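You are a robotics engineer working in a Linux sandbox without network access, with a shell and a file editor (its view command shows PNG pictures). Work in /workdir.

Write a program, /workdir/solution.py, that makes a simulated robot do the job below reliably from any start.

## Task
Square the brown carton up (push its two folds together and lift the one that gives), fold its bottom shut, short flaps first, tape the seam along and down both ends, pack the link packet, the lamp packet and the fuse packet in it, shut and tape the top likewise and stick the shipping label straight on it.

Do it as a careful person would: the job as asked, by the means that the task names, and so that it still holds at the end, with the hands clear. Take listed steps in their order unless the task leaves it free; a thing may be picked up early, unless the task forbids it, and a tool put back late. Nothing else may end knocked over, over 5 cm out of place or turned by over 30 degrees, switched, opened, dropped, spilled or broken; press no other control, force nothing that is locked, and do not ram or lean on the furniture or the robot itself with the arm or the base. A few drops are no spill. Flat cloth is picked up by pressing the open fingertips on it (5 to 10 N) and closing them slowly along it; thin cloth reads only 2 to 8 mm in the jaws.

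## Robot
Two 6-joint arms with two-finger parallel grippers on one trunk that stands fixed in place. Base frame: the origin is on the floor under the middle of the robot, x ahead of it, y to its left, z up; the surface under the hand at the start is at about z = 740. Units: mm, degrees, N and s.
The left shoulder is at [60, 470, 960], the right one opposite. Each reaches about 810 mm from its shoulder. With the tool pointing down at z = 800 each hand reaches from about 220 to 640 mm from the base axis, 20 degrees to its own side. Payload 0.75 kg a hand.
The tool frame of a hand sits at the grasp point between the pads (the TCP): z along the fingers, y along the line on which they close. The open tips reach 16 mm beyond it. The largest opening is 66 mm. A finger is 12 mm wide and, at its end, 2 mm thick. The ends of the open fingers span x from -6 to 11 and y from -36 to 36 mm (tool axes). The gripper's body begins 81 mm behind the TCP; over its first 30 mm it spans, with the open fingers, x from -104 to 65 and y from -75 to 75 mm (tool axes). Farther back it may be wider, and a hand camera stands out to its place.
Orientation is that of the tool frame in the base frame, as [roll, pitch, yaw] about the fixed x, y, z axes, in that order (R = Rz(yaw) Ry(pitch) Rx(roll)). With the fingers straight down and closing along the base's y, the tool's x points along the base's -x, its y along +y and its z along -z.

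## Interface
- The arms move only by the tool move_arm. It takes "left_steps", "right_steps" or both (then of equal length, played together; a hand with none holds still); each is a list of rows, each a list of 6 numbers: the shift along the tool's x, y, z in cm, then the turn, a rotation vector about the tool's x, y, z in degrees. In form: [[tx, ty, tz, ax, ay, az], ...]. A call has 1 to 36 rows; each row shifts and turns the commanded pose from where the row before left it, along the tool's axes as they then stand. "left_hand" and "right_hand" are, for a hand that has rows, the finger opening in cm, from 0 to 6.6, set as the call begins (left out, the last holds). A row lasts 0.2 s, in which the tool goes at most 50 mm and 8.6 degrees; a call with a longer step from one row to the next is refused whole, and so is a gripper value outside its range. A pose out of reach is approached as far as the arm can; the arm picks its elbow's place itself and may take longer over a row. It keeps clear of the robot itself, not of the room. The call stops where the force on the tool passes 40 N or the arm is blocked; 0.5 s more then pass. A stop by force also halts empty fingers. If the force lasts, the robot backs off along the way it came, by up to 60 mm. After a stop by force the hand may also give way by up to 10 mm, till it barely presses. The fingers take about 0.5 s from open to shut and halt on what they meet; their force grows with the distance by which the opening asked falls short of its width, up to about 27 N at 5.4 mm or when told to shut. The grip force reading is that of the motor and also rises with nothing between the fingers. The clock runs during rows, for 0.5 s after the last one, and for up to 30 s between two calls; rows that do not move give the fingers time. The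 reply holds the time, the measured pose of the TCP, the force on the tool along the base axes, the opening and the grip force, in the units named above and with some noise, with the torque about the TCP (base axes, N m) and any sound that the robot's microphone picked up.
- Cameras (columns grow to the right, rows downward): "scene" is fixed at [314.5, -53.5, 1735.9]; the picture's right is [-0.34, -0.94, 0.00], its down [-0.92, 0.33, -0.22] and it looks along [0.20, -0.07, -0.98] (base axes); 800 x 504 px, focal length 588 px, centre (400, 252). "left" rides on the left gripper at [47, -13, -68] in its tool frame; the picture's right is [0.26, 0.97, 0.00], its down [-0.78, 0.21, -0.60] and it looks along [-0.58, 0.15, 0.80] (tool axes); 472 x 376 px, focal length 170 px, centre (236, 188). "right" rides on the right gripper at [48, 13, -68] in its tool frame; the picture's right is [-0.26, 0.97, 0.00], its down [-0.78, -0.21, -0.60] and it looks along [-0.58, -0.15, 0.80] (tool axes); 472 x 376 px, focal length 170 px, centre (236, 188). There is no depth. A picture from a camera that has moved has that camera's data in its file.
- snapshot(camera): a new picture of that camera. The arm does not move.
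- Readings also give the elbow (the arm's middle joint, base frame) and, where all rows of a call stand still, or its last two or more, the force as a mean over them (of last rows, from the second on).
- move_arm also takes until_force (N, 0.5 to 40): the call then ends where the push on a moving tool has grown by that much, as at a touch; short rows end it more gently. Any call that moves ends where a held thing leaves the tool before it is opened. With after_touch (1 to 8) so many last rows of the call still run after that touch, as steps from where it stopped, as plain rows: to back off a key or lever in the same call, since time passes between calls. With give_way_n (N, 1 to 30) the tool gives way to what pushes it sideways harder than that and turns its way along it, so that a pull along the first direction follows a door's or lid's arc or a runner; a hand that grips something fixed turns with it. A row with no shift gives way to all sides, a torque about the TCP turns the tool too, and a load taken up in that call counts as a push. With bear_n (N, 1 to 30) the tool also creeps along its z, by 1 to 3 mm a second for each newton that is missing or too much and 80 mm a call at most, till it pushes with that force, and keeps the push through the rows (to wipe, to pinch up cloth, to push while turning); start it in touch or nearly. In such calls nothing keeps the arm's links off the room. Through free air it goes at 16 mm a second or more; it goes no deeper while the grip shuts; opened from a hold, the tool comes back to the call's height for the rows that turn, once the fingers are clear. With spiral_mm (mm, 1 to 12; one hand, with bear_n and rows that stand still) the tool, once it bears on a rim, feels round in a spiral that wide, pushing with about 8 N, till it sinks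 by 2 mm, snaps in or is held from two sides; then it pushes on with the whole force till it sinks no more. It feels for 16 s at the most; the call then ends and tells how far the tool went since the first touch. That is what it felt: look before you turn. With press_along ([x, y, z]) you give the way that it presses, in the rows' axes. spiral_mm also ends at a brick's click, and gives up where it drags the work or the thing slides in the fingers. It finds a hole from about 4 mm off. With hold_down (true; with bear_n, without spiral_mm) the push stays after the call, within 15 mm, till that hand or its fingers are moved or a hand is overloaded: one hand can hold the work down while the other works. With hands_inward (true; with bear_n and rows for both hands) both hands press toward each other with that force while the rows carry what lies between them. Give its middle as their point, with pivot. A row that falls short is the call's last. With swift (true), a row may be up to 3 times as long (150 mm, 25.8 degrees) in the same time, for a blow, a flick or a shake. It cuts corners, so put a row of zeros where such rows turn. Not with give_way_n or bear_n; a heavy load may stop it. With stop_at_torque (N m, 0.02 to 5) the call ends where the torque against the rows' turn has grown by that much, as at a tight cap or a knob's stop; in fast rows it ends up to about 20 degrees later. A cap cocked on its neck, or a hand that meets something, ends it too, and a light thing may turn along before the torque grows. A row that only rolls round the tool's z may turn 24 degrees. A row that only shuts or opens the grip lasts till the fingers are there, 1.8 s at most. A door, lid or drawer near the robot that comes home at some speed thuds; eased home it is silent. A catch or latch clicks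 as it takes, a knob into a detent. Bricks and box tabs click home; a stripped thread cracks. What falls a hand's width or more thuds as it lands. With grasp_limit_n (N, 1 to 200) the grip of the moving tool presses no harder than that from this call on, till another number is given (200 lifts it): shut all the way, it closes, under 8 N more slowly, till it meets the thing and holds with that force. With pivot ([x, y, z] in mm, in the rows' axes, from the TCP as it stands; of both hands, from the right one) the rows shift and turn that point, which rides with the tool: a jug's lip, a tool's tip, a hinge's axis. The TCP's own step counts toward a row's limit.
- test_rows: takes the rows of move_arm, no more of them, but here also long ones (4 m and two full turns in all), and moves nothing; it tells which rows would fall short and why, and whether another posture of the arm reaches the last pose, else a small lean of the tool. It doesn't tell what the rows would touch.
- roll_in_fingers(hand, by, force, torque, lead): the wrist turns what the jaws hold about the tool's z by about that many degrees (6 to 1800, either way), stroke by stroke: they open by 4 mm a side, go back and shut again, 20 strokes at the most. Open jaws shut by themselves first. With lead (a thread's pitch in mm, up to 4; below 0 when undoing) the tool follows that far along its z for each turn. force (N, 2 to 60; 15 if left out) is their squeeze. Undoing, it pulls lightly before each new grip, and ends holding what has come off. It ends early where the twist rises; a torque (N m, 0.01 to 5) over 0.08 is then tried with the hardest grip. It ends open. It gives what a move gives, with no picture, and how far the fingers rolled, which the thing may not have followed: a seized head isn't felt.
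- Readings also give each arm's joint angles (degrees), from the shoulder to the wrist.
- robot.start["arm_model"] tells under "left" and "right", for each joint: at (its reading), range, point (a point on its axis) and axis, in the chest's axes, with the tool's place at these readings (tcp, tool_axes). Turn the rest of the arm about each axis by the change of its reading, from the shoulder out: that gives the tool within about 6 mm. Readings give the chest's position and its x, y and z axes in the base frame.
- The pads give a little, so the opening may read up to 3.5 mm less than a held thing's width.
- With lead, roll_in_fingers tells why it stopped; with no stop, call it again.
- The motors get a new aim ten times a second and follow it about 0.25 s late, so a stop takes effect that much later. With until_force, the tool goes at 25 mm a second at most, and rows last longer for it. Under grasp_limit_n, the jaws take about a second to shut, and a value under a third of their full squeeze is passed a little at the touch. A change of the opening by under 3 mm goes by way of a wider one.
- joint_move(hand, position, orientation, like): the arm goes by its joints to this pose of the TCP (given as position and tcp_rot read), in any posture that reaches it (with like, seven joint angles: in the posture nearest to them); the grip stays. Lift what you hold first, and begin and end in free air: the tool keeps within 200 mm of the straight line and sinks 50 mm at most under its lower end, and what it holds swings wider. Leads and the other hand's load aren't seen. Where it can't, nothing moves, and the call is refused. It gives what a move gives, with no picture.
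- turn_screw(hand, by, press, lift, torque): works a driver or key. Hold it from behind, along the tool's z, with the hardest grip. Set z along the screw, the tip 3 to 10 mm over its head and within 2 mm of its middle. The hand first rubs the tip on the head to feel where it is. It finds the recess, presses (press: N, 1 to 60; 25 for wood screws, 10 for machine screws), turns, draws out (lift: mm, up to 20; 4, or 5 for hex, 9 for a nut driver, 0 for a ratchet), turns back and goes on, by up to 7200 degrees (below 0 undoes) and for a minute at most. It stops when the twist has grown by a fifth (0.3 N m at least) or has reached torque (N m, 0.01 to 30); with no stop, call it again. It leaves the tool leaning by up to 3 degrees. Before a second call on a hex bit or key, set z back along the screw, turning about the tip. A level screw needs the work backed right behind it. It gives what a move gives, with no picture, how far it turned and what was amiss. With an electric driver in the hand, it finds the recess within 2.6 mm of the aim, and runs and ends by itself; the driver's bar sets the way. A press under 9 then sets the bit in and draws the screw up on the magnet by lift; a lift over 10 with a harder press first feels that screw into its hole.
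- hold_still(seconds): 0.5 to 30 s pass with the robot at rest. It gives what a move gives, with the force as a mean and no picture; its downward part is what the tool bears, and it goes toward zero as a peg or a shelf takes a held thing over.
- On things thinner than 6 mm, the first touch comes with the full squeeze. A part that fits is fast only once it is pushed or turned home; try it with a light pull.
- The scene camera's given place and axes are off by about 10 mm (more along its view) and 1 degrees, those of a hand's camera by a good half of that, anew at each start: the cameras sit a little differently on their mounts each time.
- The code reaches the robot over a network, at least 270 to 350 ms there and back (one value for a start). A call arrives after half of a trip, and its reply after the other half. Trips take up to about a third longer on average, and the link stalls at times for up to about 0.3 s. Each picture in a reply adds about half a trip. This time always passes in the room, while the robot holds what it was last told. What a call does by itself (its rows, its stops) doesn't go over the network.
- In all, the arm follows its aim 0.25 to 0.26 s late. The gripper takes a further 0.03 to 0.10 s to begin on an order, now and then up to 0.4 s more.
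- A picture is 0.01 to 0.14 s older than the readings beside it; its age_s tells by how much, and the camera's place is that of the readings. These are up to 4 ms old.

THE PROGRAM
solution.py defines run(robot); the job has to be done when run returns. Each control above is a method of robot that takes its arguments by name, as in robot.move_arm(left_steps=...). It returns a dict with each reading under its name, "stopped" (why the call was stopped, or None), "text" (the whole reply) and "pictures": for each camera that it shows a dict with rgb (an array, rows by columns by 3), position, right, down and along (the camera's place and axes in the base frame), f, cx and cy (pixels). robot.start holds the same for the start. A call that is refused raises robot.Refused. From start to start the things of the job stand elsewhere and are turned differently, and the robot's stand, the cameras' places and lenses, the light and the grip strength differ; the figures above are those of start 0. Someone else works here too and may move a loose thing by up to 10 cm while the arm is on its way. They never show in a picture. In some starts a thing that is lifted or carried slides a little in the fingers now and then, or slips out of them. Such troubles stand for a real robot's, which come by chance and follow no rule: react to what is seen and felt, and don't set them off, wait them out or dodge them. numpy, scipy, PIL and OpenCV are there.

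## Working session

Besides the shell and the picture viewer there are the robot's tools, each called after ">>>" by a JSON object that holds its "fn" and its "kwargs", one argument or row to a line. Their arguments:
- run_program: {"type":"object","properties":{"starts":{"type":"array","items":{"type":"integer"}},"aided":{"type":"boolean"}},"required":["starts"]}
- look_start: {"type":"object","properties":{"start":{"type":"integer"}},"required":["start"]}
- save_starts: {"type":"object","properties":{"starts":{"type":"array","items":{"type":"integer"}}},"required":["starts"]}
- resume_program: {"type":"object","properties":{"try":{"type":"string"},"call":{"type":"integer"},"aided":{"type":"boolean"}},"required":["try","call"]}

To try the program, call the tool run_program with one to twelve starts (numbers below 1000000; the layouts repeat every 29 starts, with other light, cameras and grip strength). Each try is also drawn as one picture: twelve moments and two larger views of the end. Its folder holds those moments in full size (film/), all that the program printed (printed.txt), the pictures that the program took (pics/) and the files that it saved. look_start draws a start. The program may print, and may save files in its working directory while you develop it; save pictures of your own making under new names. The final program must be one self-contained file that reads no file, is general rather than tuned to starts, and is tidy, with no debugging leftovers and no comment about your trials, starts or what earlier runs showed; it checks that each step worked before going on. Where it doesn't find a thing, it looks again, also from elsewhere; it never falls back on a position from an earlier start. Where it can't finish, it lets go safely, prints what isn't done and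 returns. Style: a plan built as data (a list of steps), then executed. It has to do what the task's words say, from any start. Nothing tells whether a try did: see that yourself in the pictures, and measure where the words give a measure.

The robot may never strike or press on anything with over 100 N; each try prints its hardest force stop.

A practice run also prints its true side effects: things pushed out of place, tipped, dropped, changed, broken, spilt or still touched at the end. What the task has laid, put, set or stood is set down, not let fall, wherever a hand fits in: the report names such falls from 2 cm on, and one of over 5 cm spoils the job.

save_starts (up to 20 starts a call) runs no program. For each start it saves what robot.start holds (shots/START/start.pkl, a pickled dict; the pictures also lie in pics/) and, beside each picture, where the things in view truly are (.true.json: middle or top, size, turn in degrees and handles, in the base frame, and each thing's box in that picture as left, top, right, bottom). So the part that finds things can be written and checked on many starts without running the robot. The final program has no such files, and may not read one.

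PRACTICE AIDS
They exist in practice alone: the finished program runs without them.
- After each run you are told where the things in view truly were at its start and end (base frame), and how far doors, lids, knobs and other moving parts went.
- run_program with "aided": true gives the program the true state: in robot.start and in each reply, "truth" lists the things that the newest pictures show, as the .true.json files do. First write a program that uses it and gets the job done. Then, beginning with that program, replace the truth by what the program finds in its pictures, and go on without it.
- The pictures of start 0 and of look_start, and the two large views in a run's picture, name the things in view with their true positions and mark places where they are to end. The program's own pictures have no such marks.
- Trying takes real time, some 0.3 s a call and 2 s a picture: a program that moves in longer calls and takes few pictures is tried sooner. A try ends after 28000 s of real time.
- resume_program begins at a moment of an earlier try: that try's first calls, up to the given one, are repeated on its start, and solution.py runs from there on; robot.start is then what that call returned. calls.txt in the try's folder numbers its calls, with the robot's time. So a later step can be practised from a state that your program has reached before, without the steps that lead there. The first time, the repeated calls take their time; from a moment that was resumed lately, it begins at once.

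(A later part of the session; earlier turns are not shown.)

```bash
cd /workdir && cat src/c_vision.py src/d_things.py src/e_calibrate.py
```

```text
# ---------------------------------------------------------------- seeing

# Colours as (log red/green, log blue/green), less those of the blue table: pale end, deep end, spread.
COLOURS = {"table": ((0.0, 0.0), (-0.01, 0.01), 0.15), "grey": ((0.2, -0.21), (0.21, -0.22), 0.12),
           "card": ((0.38, -0.49), (0.43, -0.57), 0.145), "tape": ((0.52, -0.78), (0.66, -1.25), 0.125),
           "fuse": ((0.65, -0.7), (0.77, -0.9), 0.13), "lamp": ((0.35, -1.0), (0.39, -2.0), 0.17),
           "link": ((0.58, 0.13), (0.9, 0.45), 0.22), "red": ((0.85, -0.22), (1.7, -0.42), 0.22)}


def camera_pose(picture):
    return pose(picture["position"], aim(picture["along"], x=np.array(picture["right"])))


def sample(image, pixels):
    pixels = np.clip(np.nan_to_num(pixels, nan=-9), -9, 9999).astype(np.float32)
    return cv2.remap(image, pixels[..., 0], pixels[..., 1], cv2.INTER_LINEAR, borderMode=cv2.BORDER_CONSTANT)


class View:
    """A picture, its camera, and what colour each pixel has."""

    def __init__(self, name, picture, balance=None):
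        self.name = name
        self.rgb = picture["rgb"].astype(np.float32)
        self.f, self.centre = picture["f"], np.array([picture["cx"], picture["cy"]]) - 0.5
        self.size = np.array(self.rgb.shape[1::-1])
        self.given = self.camera = camera_pose(picture)
        self.q, self.blockers, self.maps = None, [], {}
        log = np.log(cv2.GaussianBlur(self.rgb, (0, 0), 0.7) + 4)
        tone = np.dstack([log[..., 0] - log[..., 1], log[..., 2] - log[..., 1], log.max(2)])
        self.balance = np.array([-0.16, 0.15, 4.65]) if balance is None else balance
        for spread in (0.16, 0.08, 0.05):
            blue = (np.linalg.norm(tone[..., :2] - self.balance[:2], axis=2) < spread) & (tone[..., 2] > 3.9)
            if blue.sum() > 3000:
                self.balance = np.median(tone[blue], 0)
        self.tone = (tone - self.balance).astype(np.float32)

    def shows(self, kinds):
        """For each pixel, from 0 to 1, how much it looks like any of the kinds named."""
        if kinds not in self.maps:
            light = self.tone[..., 2]
            if " " in kinds:
                value = np.max([self.shows(kind) for kind in kinds.split()], 0)
            elif kinds == "white":
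                value = self.shows("grey") * np.clip((light - 0.1) / 0.15, 0, 1)
            elif kinds == "dark":
                value = np.clip((-light - 0.35) / 0.2, 0, 1) * (1 - self.shows("card tape link"))
            else:
                pale, deep, spread = map(np.float32, COLOURS[kinds])
                colour, run = self.tone[..., :2] - pale, deep - pale
                off = np.linalg.norm(colour - np.clip(colour @ run / (run @ run), 0, 1)[..., None] * run, axis=2)
                value = np.clip(2.5 - 2 * off / spread, 0, 1) * np.clip((light + 1.7) / 0.3, 0, 1)
            self.maps[kinds] = value.astype(np.float32)
        return self.maps[kinds]

    def project(self, points, camera=None):
        p = at(inv(self.camera if camera is None else camera), points)
        return p[..., :2] / np.maximum(p[..., 2:], 1e-3) * self.f + self.centre

    def rays(self, pixels):
        flat = np.column_stack([(pixels - self.centre) / self.f, np.ones(len(pixels))])
        return unit(flat) @ self.camera[:3, :3].T

    def holds(self, pixels, margin=3):
        return ((pixels > margin) & (pixels < self.size - 1 - margin)).all(-1)

    def cover(self, parts, scale=1):
        """The pixels that the parts cover, in a picture so many times smaller."""
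        mask, back = np.zeros(self.size[::-1] // scale, np.uint8), inv(self.camera)
        for solid, T in parts:
            points = at(back @ T, solid.points)
            if points[:, 2].min() < 15:
                points = at(back @ T, solid.skin)
                points = points[points[:, 2] > 15]
            if len(points) > 2:
                pixels = (points[:, :2] / points[:, 2:] * self.f + self.centre + 0.5) / scale - 0.5
                cv2.fillConvexPoly(mask, cv2.convexHull(np.int32(pixels * 16)), 1, shift=4)
        return mask

    def votes(self, kinds, against):
        """For each pixel, from -1 to 1, how it speaks for the kinds; 0 where an arm is in the way."""
        if "free" not in self.maps:
            self.maps["free"] = 1 - np.float32(self.cover(self.blockers))
        return (self.shows(kinds) - (self.shows(against) if against else 1 - self.shows(kinds))) * self.maps["free"]

    def outline(self, parts, spacing=5.0):
        """Points on the outline of the parts: part index, place on it, pixel and outward normal."""
        eye, rows = self.camera[:3, 3], [np.zeros((0, 13))]
        for i, (solid, T) in enumerate(parts):
            for a, b in solid.outline(at(inv(T), eye)):
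                n = max(1, int(np.linalg.norm(b - a) / spacing))
                local = a + (b - a) * ((np.arange(n) + 0.5) / n)[:, None]
                inner = local + 0.01 * (solid.points.mean(0) - local)
                rows.append(np.column_stack([np.full(n, i), local, at(T, local),
                                             at(T, local + unit(b - a)), at(T, inner)]))
        rows = np.vstack(rows)
        rows = rows[self.holds(self.project(rows[:, 4:7]))]
        pixel, onward, inner = (self.project(rows[:, k:k + 3]) for k in (4, 7, 10))
        normal = unit(onward - pixel)[:, ::-1] * (1, -1)
        normal *= -np.sign(((inner - pixel) * normal).sum(1))[:, None]
        clear = np.ones(len(rows), bool)
        for out in (0.3, 3.0):
            clear &= np.isinf(cast(parts, eye, self.rays(pixel + out * normal)))
        if self.blockers:
            away = np.linalg.norm(rows[:, 4:7] - eye, axis=1)
            for out in (-4.0, 4.0):
                clear &= cast(self.blockers, eye, self.rays(pixel + out * normal)) > away
        return rows[clear, 0].astype(int), rows[clear, 1:4], pixel[clear], normal[clear]

    def marks(self, parts, inside, outside, reach, spacing=5.0):
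        """Where the outline is really seen, within reach pixels: like outline, with the share found."""
        index, local, pixel, normal = self.outline(parts, spacing)
        if not len(index):
            return index, local, pixel, normal, 0
        along = np.arange(-reach - 4, reach + 4.1, 0.5)
        line = pixel[:, None] + along[None, :, None] * normal[:, None]
        own = sample(self.shows(inside), line)
        other = sample(self.shows(outside) if outside else 1 - self.shows(inside), line)
        k = np.arange(8, len(along) - 8)
        step = np.mean([other[:, k + j] - other[:, k - j] for j in range(1, 7)], 0)
        score = np.minimum(step, np.max([own[:, k - j] for j in range(3, 9)], 0)) - 0.15 * abs(along[k]) / reach
        shift, found = along[k[score.argmax(1)]], score.max(1) > 0.45
        for _ in range(2):
            strip = sample(self.rgb, pixel[:, None] + (shift[:, None] + np.arange(-2.5, 2.6, 0.5))[..., None] * normal[:, None])
            if inside != "white":
                strip = strip - strip.mean(2, keepdims=True)
            change = strip[:, -1:] - strip[:, :1]
            share = ((strip - strip[:, :1]) * change).sum(2) / ((change ** 2).sum(2) + 1e-3)
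            shift = shift + np.clip(2.75 - 0.5 * share.sum(1), -1, 1)
        seen = pixel + shift[:, None] * normal
        found &= self.holds(seen)
        return index[found], local[found], seen[found], normal[found], len(found)


def misses(view, poses, marks, camera=None):
    """Pixels by which the marked outline points miss where they were seen."""
    index, local, seen, normal, _ = marks
    T = np.asarray(poses)[index]
    points = np.einsum("nij,nj->ni", T[:, :3, :3], local) + T[:, :3, 3]
    return ((view.project(points, camera) - seen) * normal).sum(1)


def robust(residual, x, scale, rounds=4):
    """Gauss-Newton steps on pixel misses that heed outliers little; x is in units of its spread."""
    for _ in range(rounds):
        miss = residual(x)
        J = np.column_stack([(residual(x + 1e-3 * e) - miss) * 1e3 for e in np.eye(len(x))])
        weight = 0.15 / scale ** 2 / (1 + (miss / scale) ** 2)
        x = x - np.linalg.solve(J.T @ (J * weight[:, None]) + np.eye(len(x)), J.T @ (weight * miss) + x)
    return x


def fit(views, build, guess, spread, inside, outside="table", reaches=(8, 5, 3)):
    """Fit a model's numbers to its outline; gives the share of the outline that agrees, and them."""
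    guess, spread = np.asarray(guess, float), np.asarray(spread, float)
    x = np.zeros(len(guess))
    for reach in reaches:
        marks = [view.marks(build(guess + x * spread), inside, outside, reach) for view in views]

        def residual(x, marks=marks):
            poses = [T for _, T in build(guess + x * spread)]
            return np.concatenate([misses(view, poses, m) for view, m in zip(views, marks)])
        x = robust(residual, x, reach / 4, 3)
    return (abs(residual(x)) < 1.5).sum() / max(40, sum(m[-1] for m in marks)), guess + x * spread


def best_fit(views, build, guesses, *how):
    return max((fit(views, build, guess, *how) for guess in guesses), key=lambda found: found[0])


def align(views, build, guess, spread, inside, outside):
    """Bring a model's numbers near their true values by what it covers in the pictures."""
    guess, spread = np.asarray(guess, float), np.asarray(spread, float)
    votes = [cv2.resize(view.votes(inside, outside), view.size // 2, interpolation=cv2.INTER_AREA)
             / (view.cover(build(guess), 2).sum() + 200.0) for view in views]

    def score(x):
        parts = build(guess + x * spread)
        return sum(vote[view.cover(parts, 2) > 0].sum() for view, vote in zip(views, votes)) - 0.002 * abs(x).sum()

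    x = np.zeros(len(guess))
    best = score(x)
    for step in (1.0, 1.0, 0.5, 0.5, 0.25, 0.25, 0.12):
        for move in np.eye(len(x))[spread > 0] * step:
            for way in (move, -move):
                while (tried := score(x + way)) > best:
                    x, best = x + way, tried
    return guess + x * spread


def search(views, kinds, height, shape, yaws, area, against="table"):
    """Places and turns on the table at which a flat shape, given as polygons, fits a colour: the best first."""
    cell = 4.0
    xs, ys = np.arange(*area[0], cell), np.arange(*area[1], cell)
    grid = np.stack(np.broadcast_arrays(xs[None, :], ys[:, None], TABLE + height), -1)
    votes = np.array([sample(view.votes(kinds, against), view.project(grid)) for view in views])
    evidence = (votes.sum(0) / np.maximum(abs(votes).sum(0), 1)).astype(np.float32)
    half = int(max(np.linalg.norm(p, axis=1).max() for p in shape) / cell) + 5
    scores = []
    for yaw in yaws:
        stamp = np.zeros((2 * half + 1, 2 * half + 1), np.float32)
        for polygon in shape:
            cv2.fillPoly(stamp, [np.int32((polygon @ spin(Z * yaw)[:2, :2].T / cell + half) * 16)], 1, shift=4)
        rim = cv2.dilate(stamp, np.ones((7, 7))) - stamp
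        scores.append(cv2.filter2D(evidence, -1, 0.6 * stamp / stamp.sum() - 0.4 * rim / rim.sum(),
                                   borderType=cv2.BORDER_CONSTANT))
    scores, found = np.array(scores), []
    for _ in range(3):
        turn, row, column = np.unravel_index(scores.argmax(), scores.shape)
        found.append(np.array([xs[column], ys[row], yaws[turn]]))
        scores[:, np.linalg.norm(grid - grid[row, column], axis=2) < 70] = -1
    return found


def oblong(xs, ys):
    return np.array([(xs[0], ys[0]), (xs[1], ys[0]), (xs[1], ys[1]), (xs[0], ys[1])], float)


# ---------------------------------------------------------------- the things

LONG, WIDE, CARD, FLAP = 200.0, 140.0, 3.5, 71.5     # the carton's inner size, board and flaps
WALLS = (("front", LONG, 48.0), ("right", WIDE, 44.0), ("back", LONG, 48.0), ("left", WIDE, 44.0))
WALL_SOLIDS = [block((0, length), (-half, half), (-CARD, 0)) for _, length, half in WALLS]
FLAP_SOLIDS = {end: [block((3, length - 3), (0, end * FLAP), (-CARD, 0)) for _, length, _ in WALLS]
               for end in (-1, 1)}
FLAT_SKEW = 2.2
FLAT_SHAPE = [oblong((-100, 240), (-119, 119))]
PACKETS = {"link": (50.0, 110.0, 35.0), "lamp": (52.0, 85.0, 38.0), "fuse": (45.0, 85.0, 30.0)}
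PACKET_SOLIDS = {name: block((-w / 2, w / 2), (-l / 2, l / 2), (0, h)) for name, (w, l, h) in PACKETS.items()}
TABLE_SOLID = block((0, 1000), (-1000, 0), (-0.01, 0))
HOLLOW = block((-101, 101), (-44, 44), (-71, 71))
# The gun lies on its side plate: x toward its head, z up.
HANDLE = Solid([(x, -17 + a * y, 29 + b * z) for x in (-152, -27) for y, z in ((11, 12), (8, 15))
                for a, b in itertools.product((1, -1), repeat=2)])
TAPE_ROLL, ROLLER = disc(38, 6, 54, (5, 53)), disc(143, -51, 11, (5, 53), 12)
PLATE = Solid([(x, y, z) for z in (0, 5)
               for x, y in ((-42, 21), (69, 20), (149, -51), (144, -59), (0, -40), (-42, -30))])
GUN = [HANDLE, TAPE_ROLL, ROLLER, PLATE]
# The label on its feeder: x along the label, away from the end that stands out.
FEEDER_TOP = 75.0
LABEL, FEEDER = block((-50, 50), (-30, 30), (-0.3, 0.3)), block((-28, 92), (-60, 60), (-FEEDER_TOP, -0.5))


def carton_parts(T, skew=FLAT_SKEW, bottom=(0, 0, 0, 0), top=(0, 0, 0, 0)):
    """Walls, bottom flaps and top flaps. T lies on the front wall's outer face, y toward the top."""
    hinge, walls = T @ pose((-LONG / 2, 0, CARD)), []
    for (_, length, _), bend in zip(WALLS, (skew, 180 - skew) * 2):
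        walls.append(hinge)
        hinge = hinge @ pose(X * length, spin(-Y * bend))
    parts = list(zip(WALL_SOLIDS, walls))
    for end, angles in ((-1, bottom), (1, top)):
        parts += [(solid, wall @ pose(Y * end * half, spin(X * end * angle)))
                  for solid, wall, (_, _, half), angle in zip(FLAP_SOLIDS[end], walls, WALLS, angles)]
    return parts


# A carton's state: where its middle is, its yaw, its roll about its length, its skew, its flaps.
PLACE, ROLL, SKEW, FLAPS = slice(0, 3), 3, 4, {-1: slice(5, 9), 1: slice(9, 13)}


def carton_model(state):
    """The pose of the middle of a carton that rests on the table, and its parts."""
    skew = np.radians(state[SKEW])
    middle = on_table(*state[PLACE]) @ pose(R=spin(X * state[ROLL]))
    corner = pose((-WIDE / 2 * np.cos(skew), 0, -CARD - WIDE / 2 * np.sin(skew)))
    parts = carton_parts(middle @ corner, state[SKEW], state[FLAPS[-1]], state[FLAPS[1]])
    lift = pose(Z * (TABLE - min(at(T, solid.points)[:, 2].min() for solid, T in parts)))
    return lift @ middle, [(solid, lift @ T) for solid, T in parts]


def carton_shape(state):
    """The carton's parts with its hollow filled in when it stands, as that is too dark to see through."""
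    middle, parts = carton_model(state)
    return parts + [(HOLLOW, middle)] * bool(abs(state[ROLL]) > 45)


FLAT_PARTS = carton_parts(np.eye(4))


def flat_parts(place):
    T = on_table(*place)
    return [(solid, T @ part) for solid, part in FLAT_PARTS]


def flat_state(place):
    return np.r_[place, 0, FLAT_SKEW, np.zeros(8)]


def parts_of(name, place):
    if name == "label":
        return placed([LABEL, FEEDER], on_table(*place, FEEDER_TOP))
    return placed(GUN if name == "gun" else [PACKET_SOLIDS[name]], on_table(*place))


def find_flat(views):
    return search(views, "card", 10, FLAT_SHAPE, np.arange(-175, 5, 5), ((200, 800), (-600, 300)))[0]


def find_packet(views, name):
    """How well a packet is seen, and where. The same goes for the next two."""
    width, length, height = PACKETS[name]
    shape = [oblong((-width / 2, width / 2), (-length / 2, length / 2))]
    guesses = search(views, name, height, shape, np.arange(-90, 90, 7.5), ((180, 760), (-420, 420)), "table card")
    return best_fit(views, lambda p: parts_of(name, p), guesses[:2], (10, 10, 6), name)


def find_gun(views):
    shape = [cv2.convexHull(np.float32(solid.points[:, :2]))[:, 0] for solid in GUN[:2]]
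    guesses = search(views, "red tape", 48, shape, np.arange(-180, 180, 6), ((200, 800), (-780, -250)), "table card")
    return best_fit(views, lambda p: parts_of("gun", p)[:2], guesses[:2], (10, 10, 4), "red tape", None)


def find_label(views):
    guesses = search(views, "white", FEEDER_TOP, [oblong((-50, 50), (-30, 30))], np.arange(-60, 61, 5),
                     ((380, 760), (-100, 260)), "dark")
    share, place = best_fit(views, lambda p: parts_of("label", p)[:1], guesses, (10, 10, 4), "white", "dark")
    return 1.5 * share, fit(views, lambda p: parts_of("label", p)[:1], place, (10, 10, 4), "white", None)[1]


FINDERS = {"gun": find_gun, "label": find_label,
           **{name: functools.partial(find_packet, name=name) for name in PACKETS}}


# ---------------------------------------------------------------- calibration

ARM_SPREAD = np.array([1.2, 0.5, 0.5, 3, 2, 3, 4, 4, 2, 0.3, 0.3, 0.7, 0.7, 1.0, 0.3, 0.3, 0.3])
SCENE_SPREAD = np.array([8, 8, 20, 0.8, 0.8, 0.8])
FINGERS_SEEN = np.array([0, 15, 80.0])      # about where a hand camera sees its own fingers


def mount_from_fingers(arm, views):
    """Where a hand's camera sits, from the outline of its own open fingers."""
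    light = np.mean([np.minimum(view.rgb.max(2), 140) for view in views], 0).astype(np.float32)
    view = View(arm.name, {"rgb": views[0].rgb, "f": views[0].f, "cx": views[0].centre[0] + 0.5,
                           "cy": views[0].centre[1] + 0.5, "position": arm.given_mount[:3, 3],
                           "along": arm.given_mount[:3, 2], "right": arm.given_mount[:3, 0]})
    _, points, _, normal = view.outline([(finger_end(arm.opening, side), np.eye(4)) for side in (1, -1)], 1.5)
    points, normal = points[points[:, 2] > -19], normal[points[:, 2] > -19]
    shift = np.zeros(3)
    for step, count, width in ((1.5, 12, 4.0), (0.5, 5, 2.0), (0.15, 5, 1.0)):
        span = step * np.arange(-count, count + 1)
        shifts = shift + np.array(list(itertools.product(span, span, 2 * span)))
        seen = at(inv(arm.given_mount), points)[None] - shifts[:, None]
        pixels = seen[..., :2] / seen[..., 2:] * view.f + view.centre
        contrast = sample(light, pixels + width * normal) - sample(light, pixels - width * normal)
        shift = shifts[(contrast * view.holds(pixels, 5)).sum(1).argmax()]
    return arm.given_mount @ pose(shift)


def calibrate(body, views):
    """Fit the joint offsets and camera places to the carton, the packets and the table's edges.

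    Gives the places found and, for each view, the share of the carton's outline that agrees.
    """
    mounts = {name: mount_from_fingers(arm, [v for v in views if v.name == name])
              for name, arm in body.arms.items()}
    things = {"carton": (flat_parts, find_flat(views), "card", "table", 8)}
    for name in PACKETS:
        things[name] = (functools.partial(parts_of, name), find_packet(views, name)[1], name, "table", 8)
    corner = search(views, "table", 0, [oblong((0, 400), (-800, 0))], np.arange(-12, 13, 2),
                    ((100, 700), (-560, 560)), "grey")[0]
    things["table"] = (lambda p: [(TABLE_SOLID, on_table(*p))], corner, "table", "grey", 25)

    def unpack(x):
        for k, (name, arm) in enumerate(body.arms.items()):
            v = x[17 * k:17 * k + 17] * ARM_SPREAD
            arm.offset = v[:6]
            arm.base = pose(v[6:9]) @ about(arm.shoulder, (v[9], v[10], 0))
            arm.mount = mounts[name] @ pose(v[11:14]) @ about(FINGERS_SEEN, v[14:17])
        shift = x[34:40] * SCENE_SPREAD
        for view in views:
            arm = body.arms.get(view.name)
            view.camera = arm.place(view.q) @ arm.mount if arm else view.given @ pose(shift[:3], spin(shift[3:]))
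        return {name: thing[1] + x[40 + 3 * k:43 + 3 * k] * (30, 30, 8)
                for k, (name, thing) in enumerate(things.items())}

    x = np.zeros(40 + 3 * len(things))
    for reach in (30, 24, 16, 10, 6, 4, 3):
        places = unpack(x)
        marks = {name: [view.marks(build(places[name]), inside, outside, reach, spacing) for view in views]
                 for name, (build, _, inside, outside, spacing) in things.items()}

        def residual(x, marks=marks):
            poses = {name: np.array([T for _, T in things[name][0](p)]) for name, p in unpack(x).items()}
            return np.concatenate([misses(view, poses[name], m)
                                   for name in things for view, m in zip(views, marks[name]) if len(m[0])])
        x = robust(residual, x, reach / 6, 3)
    places = unpack(x)
    poses = [T for _, T in flat_parts(places["carton"])]
    shares = [((abs(misses(view, poses, m)) < 1).sum() + 5) / (m[-1] + 5) for view, m in zip(views, marks["carton"])]
    return places, np.array(shares)
```

```bash
cd /workdir && cat src/f_bench.py src/g_packets.py
```

```text
# ---------------------------------------------------------------- the bench

SURVEY = {"left": ((430, 150, 920, 45, -135, -135), (440, 70, 940, 45, -60, -60), (400, -30, 900, 30, -60, -90),
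                   (340, 210, 930, 45, -60, 135), (500, -30, 910, 45, -90, 90), (310, -100, 930, 30, -60, 45)),
          "right": ((460, -470, 970, 30, -105, 120), (330, -260, 920, 30, -15, 45), (420, -20, 920, 30, -30, 30),
                    (460, -370, 920, 30, 60, -105), (390, -40, 910, 15, 150, -45), (420, -200, 910, 30, 165, -90))}
# Places from which a hand's camera overlooks its side of the table.
LOOKOUTS = {"left": ((320, 190, 1010, 0, 0, 0), (400, 230, 1020, 10, -90, -70), (310, 20, 1060, 0, 0, -20)),
            "right": ((330, -480, 1000, 0, 0, 0), (440, -440, 1020, 15, 90, 80), (420, -640, 980, 0, 0, 60))}


class Bench(Body):
    """The robot with its cameras, and what it knows of the things on the table."""

    def __init__(self, robot):
        super().__init__(robot)
        self.balance, self.places = {}, {}
        self.scene = self.table = self.carton = None
        self.surveys = 0

    def things(self, *but):
        """The solids of what lies on the table; the carton is taken as one lump."""
        parts = [part for name, place in self.places.items() if name not in but for part in parts_of(name, place)]
        if "carton" not in but:
            corners = np.vstack([at(T, solid.points) for solid, T in carton_model(self.carton)[1]])
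            parts.append((Solid(corners), np.eye(4)))
        return parts

    def obstacles(self):
        if self.carton is None:
            return super().obstacles() + [(FURNITURE[0], pose(Z * 90))]
        return super().obstacles() + self.things()

    def look(self, name):
        view = View(name, self.robot.snapshot(camera=name)["pictures"][name], self.balance.get(name))
        self.balance[name] = view.balance
        if name in HANDS:
            arm = self.arms[name]
            arm.q = view.q = arm.refine(view.given @ inv(arm.given_mount), arm.q)
            view.camera = arm.now @ arm.mount
        elif self.scene is not None:
            view.camera = self.scene
        if self.scene is not None:
            for arm in self.arms.values():
                view.blockers += arm.parts(arm.q)[:2 if arm.name == name else -len(arm.held) or None]
        return view

    def views(self, *names):
        return [self.look(name) for name in ("scene",) + names]

    def survey(self):
        """Look at the table from many places and calibrate arms and cameras on it."""
        self.scene = self.carton = None
        self.park()
        views = self.views(*HANDS)
        for name in HANDS:
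            for stand in SURVEY[name]:
                tool = pose(stand[:3] + Z * 15 * self.surveys, tilted(*stand[3:]))
                self.swing({name: self.arms[name].solve(tool, UPRIGHT)})
                views.append(self.look(name))
            self.park(name)
        self.surveys += 1
        places, shares = calibrate(self, views)
        if np.percentile(shares, 20) < 0.3 or np.median(shares) < 0.5:
            raise Trouble("the pictures of the flat carton do not agree")
        self.scene, self.table = views[0].camera, on_table(*places["table"])
        self.carton = flat_state(places["carton"])
        self.find(*FINDERS)

    def seek(self, hands, judge):
        """Judge pictures from where the hands are, then from elsewhere, till judge is content."""
        if judge(self.views(*hands)):
            return True
        free = [name for name in hands if not self.arms[name].held and not self.arms[name].push.any()]
        for stands in zip(*(LOOKOUTS[name] for name in free)):
            self.reach(**{name: pose(stand[:3], tilted(*stand[3:])) for name, stand in zip(free, stands)},
                       **{name + "_hand": 6.6 for name in free})
            if judge(self.views(*hands)):
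                return True
        return False

    def find(self, *names, hands=HANDS):
        """Look where packets, gun or label are now."""
        missing = list(names)

        def judge(views):
            for name in list(missing):
                share, place = FINDERS[name](views)
                if share > 0.3:
                    self.places[name] = place
                    missing.remove(name)
            return not missing

        if not self.seek(hands, judge):
            raise Trouble("cannot find the " + " or the ".join(missing))

    def locate(self, *hands, skew=2.0, flaps=None, rolls=()):
        """Look where the carton is now and how it is bent; gives how far it is from where it was thought.

        skew and flaps tell how unsure those angles are; rolls are other ways in which it may stand.
        """
        before = self.carton
        spread = np.r_[14, 14, 4, 0, skew, np.zeros(8)]
        spread[FLAPS[self.upper_end]] = flaps or 0

        def judge(views):
            guesses = [np.r_[before[PLACE], roll, before[SKEW:]] for roll in (before[ROLL], *rolls)]
            how = (spread, "card tape", "table grey")
            share, state = best_fit(views, carton_shape, guesses, *how)
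            if share < 0.75:
                guesses = [state] + [align(views, carton_shape, guess, *how) for guess in guesses]
                share, state = best_fit(views, carton_shape, guesses, *how)
            if share > 0.35:
                self.carton = state
            return share > 0.35

        if not self.seek(hands, judge):
            raise Trouble("cannot make out the carton")
        return np.linalg.norm((self.carton - before)[PLACE] * (1, 1, 2))

    @property
    def upper_end(self):
        """-1 while the carton's bottom is up, else 1."""
        return -1 if self.carton[ROLL] < 0 else 1

    @property
    def middle(self):
        return carton_model(self.carton)[0]

    @property
    def rim(self):
        """The middle of the upper long hinges' plane: x to the right along the seam, y away, z up."""
        return pose(self.middle[:3, 3] + 48 * Z, spin(Z * self.carton[2]))


# ---------------------------------------------------------------- the packets

PACKING_PLACE = (355.0, -20.0, -90.0)
WORK_ZONE = block((0, 900), (-800, 118), (TABLE, TABLE + 175))
BEDS = {"link": (30.0, 7.0), "lamp": (-30.0, 7.0), "fuse": (0.0, 44.0)}    # along the carton, and height


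def raised(tool, height):
    """The same pose with the fingertips at a height over the table."""
    return shifted(tool, Z * (TABLE + height - at(tool, TIP)[2]))


def moving_holds(name):
    """Tool poses on a packet for carrying it about, the handiest first."""
    return [tips_at((0, 0, PACKETS[name][2] - 19), tilted(tilt, toward))
            for tilt in (0, 20, -20, 38, -38, 52) for toward in (90, -90)]


def packing_holds(name):
    """Shallow holds near one end, with which the hand fits between the carton's flaps."""
    hold = tips_at((0, 21, PACKETS[name][2] - 12), tilted(0, 90))
    return [hold, pose(R=spin(Z * 180)) @ hold]


def open_hand(tool, opening=66):
    return placed(fingers(opening) + HAND_SOLIDS, tool)


class Packing(Bench):
    """Moving the packets out of the way, and into the carton."""

    def can_take(self, hand, tool, others):
        """Whether an open hand can come down to this pose between the other things."""
        return (all(self.arms[hand].postures(shifted(tool, step)) for step in (0 * Z, 65 * Z, 8 * X))
                and clearance(open_hand(tool), others + placed(FURNITURE, np.eye(4))) > 3
                and self.arms[hand].entry([shifted(tool, 65 * Z), tool]) is not None)

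    def awkward(self, name, place, others):
        """0 for a packet that lies aside, ready for packing; 1 if the left hand can take it with ease; else 2."""
        T, zones = on_table(*place), [(WORK_ZONE, np.eye(4)), (LEFT_LANE, on_table(*self.flat_place))]
        if clearance(parts_of(name, place), zones) > 0 and any(
                self.can_take("left", T @ hold, others + zones[:1]) for hold in packing_holds(name)):
            return 0
        return 1 if any(self.can_take("left", T @ hold, others) for hold in moving_holds(name)[:6]) else 2

    def free_places(self, name, others):
        """Places with room for a packet and fingers: those at the far left first, from the robot outward."""
        for gap_wanted, across, turn, along in itertools.product(
                (22, 17), range(-50, -420, -20), (0, 90), range(22, 330, 8)):
            T = self.table @ pose((along + turn / 4, across, 0), spin(Z * turn))
            place = np.r_[T[:2, 3], heading(T[:, 0])]
            if clearance(parts_of(name, place), others) > gap_wanted:
                yield place

    def next_shift(self, levels):
        """A packet, hand, hold and new place with which the table gets tidier."""
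        for wanted, name in itertools.product((0, 1), levels):
            if levels[name] <= wanted:
                continue
            others, T = self.things(name), on_table(*self.places[name])
            holds = [(hand, hold) for hold in moving_holds(name) for hand in HANDS[:1 + wanted]
                     if self.can_take(hand, T @ hold, others)][:4]
            for place in self.free_places(name, others) if holds else ():
                if self.awkward(name, place, others) > wanted:
                    continue
                for (hand, hold), turn in itertools.product(holds, (0, 180)):
                    if self.can_take(hand, on_table(*place + turn * Z) @ hold, others):
                        return name, hand, hold, place + turn * Z
        raise Trouble("there is no way to move the packets aside")

    def make_room(self):
        """Lay the packets that are still loose at the left, out of the carton's way."""
        loose = [name for name in PACKETS if name not in self.packed]
        for _ in range(8):
            self.park()
            self.find(*loose)
            levels = {name: self.awkward(name, self.places[name], self.things(name, "carton")) for name in loose}
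            if not any(levels.values()):
                return
            name, hand, hold, place = self.next_shift(levels)
            self.pick_packet(name, hand, hold)
            self.set_packet(name, hand, place)
        raise Trouble("the packets are still in the way")

    def pick_packet(self, name, hand, hold):
        arm, thought = self.arms[hand], self.places[name]
        tool = on_table(*thought) @ hold
        self.reach(**{hand: [shifted(tool, 65 * Z), tool], hand + "_hand": 6.6})
        self.find(name, hands=(hand,))
        place = self.places[name]
        place[2] = thought[2] + wrap(place[2] - thought[2], 180)
        if np.linalg.norm(place - thought) > 15:
            raise Trouble(f"the {name} packet has moved")
        tool = on_table(*place) @ hold
        self.move(**{hand: shifted(tool, 28 * Z)})
        self.settle(hand)
        self.move(**{hand: tool}, speed=60)
        self.grip(6, 18, **{hand: 0})
        if abs(arm.opening + 1.5 - PACKETS[name][0]) > 5:
            raise Trouble(f"the {name} packet is not in the fingers")
        arm.held, self.taken[hand] = [(PACKET_SOLIDS[name], inv(hold))], (name, self.places.pop(name))
        self.move(**{hand: shifted(tool, 65 * Z)}, speed=90, carrying=True)

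    def still_holding(self, hand, width):
        if abs(self.arms[hand].opening - width) > 8:
            raise Trouble(f"the {self.taken[hand][0]} has slipped out of the fingers")

    def let_go(self, hand, opening):
        self.grip(**{hand: opening})
        self.arms[hand].held = []
        self.taken.pop(hand, None)

    def set_packet(self, name, hand, place):
        tool = on_table(*place, 1) @ inv(self.arms[hand].held[0][1])
        self.reach(**{hand: [shifted(tool, 65 * Z), tool]}, carrying=True)
        self.still_holding(hand, PACKETS[name][0])
        self.move(**{hand: tool}, speed=70, carrying=True)
        self.let_go(hand, PACKETS[name][0] + 12)
        self.places[name] = place
        self.move(**{hand: shifted(tool, 65 * Z)})

    def way_in(self, name):
        """Tool poses that bring a packet, low end first, from over the carton down to its bed."""
        (along, height), hold = BEDS[name], packing_holds(name)[0]
        lean = pose(R=spin(-Y * 6 * np.sign(along)) @ spin(X * 15))
        lowest, tips = at(lean, PACKET_SOLIDS[name].points)[:, 2].min(), at(lean @ hold, TIP)
        entry, bed = (on_table(*self.carton[PLACE]) @ pose((x, 25 - tips[1], height - lowest)) @ lean @ hold
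                      for x in (-15, along))
        return [raised(entry, 225), raised(bed, 125), bed]

    def seen_inside(self, name):
        """Whether a packet shows in the carton."""
        floor = [(block((-85, 85), (-55, 55), (30, 70)), on_table(*self.carton[PLACE]))]
        mouth = [(block((-100, 100), (-70, 70), (170, 171)), floor[0][1])]
        for view in self.views("left"):
            distance = np.linalg.norm(view.camera[:3, 3] - floor[0][1][:3, 3])
            if (view.shows(name) * view.cover(floor) * view.cover(mouth)).sum() * (distance / view.f) ** 2 > 500:
                return True
        return False

    def pack(self, name):
        self.park()
        if not self.seen_inside(name):
            self.make_room()
            T, others = on_table(*self.places[name]), self.things(name)
            holds = [hold for hold in packing_holds(name) if self.can_take("left", T @ hold, others)]
            if not holds:
                raise Trouble(f"there is no room to take the {name} packet")
            self.pick_packet(name, "left", holds[0])
            self.locate()
            self.reach(left=self.way_in(name), carrying=True)
            self.still_holding("left", PACKETS[name][0])
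            self.locate("left")
            way = self.way_in(name)
            self.move(left=way[0], carrying=True)
            self.settle("left")
            self.move(left=way[1:], speed=60, carrying=True)
            self.let_go("left", PACKETS[name][0] + 10)
            self.move(left=way[1::-1], speed=90)
            if not self.seen_inside(name):
                raise Trouble(f"the {name} packet does not show in the carton")
        self.packed.append(name)
        self.places.pop(name, None)
```

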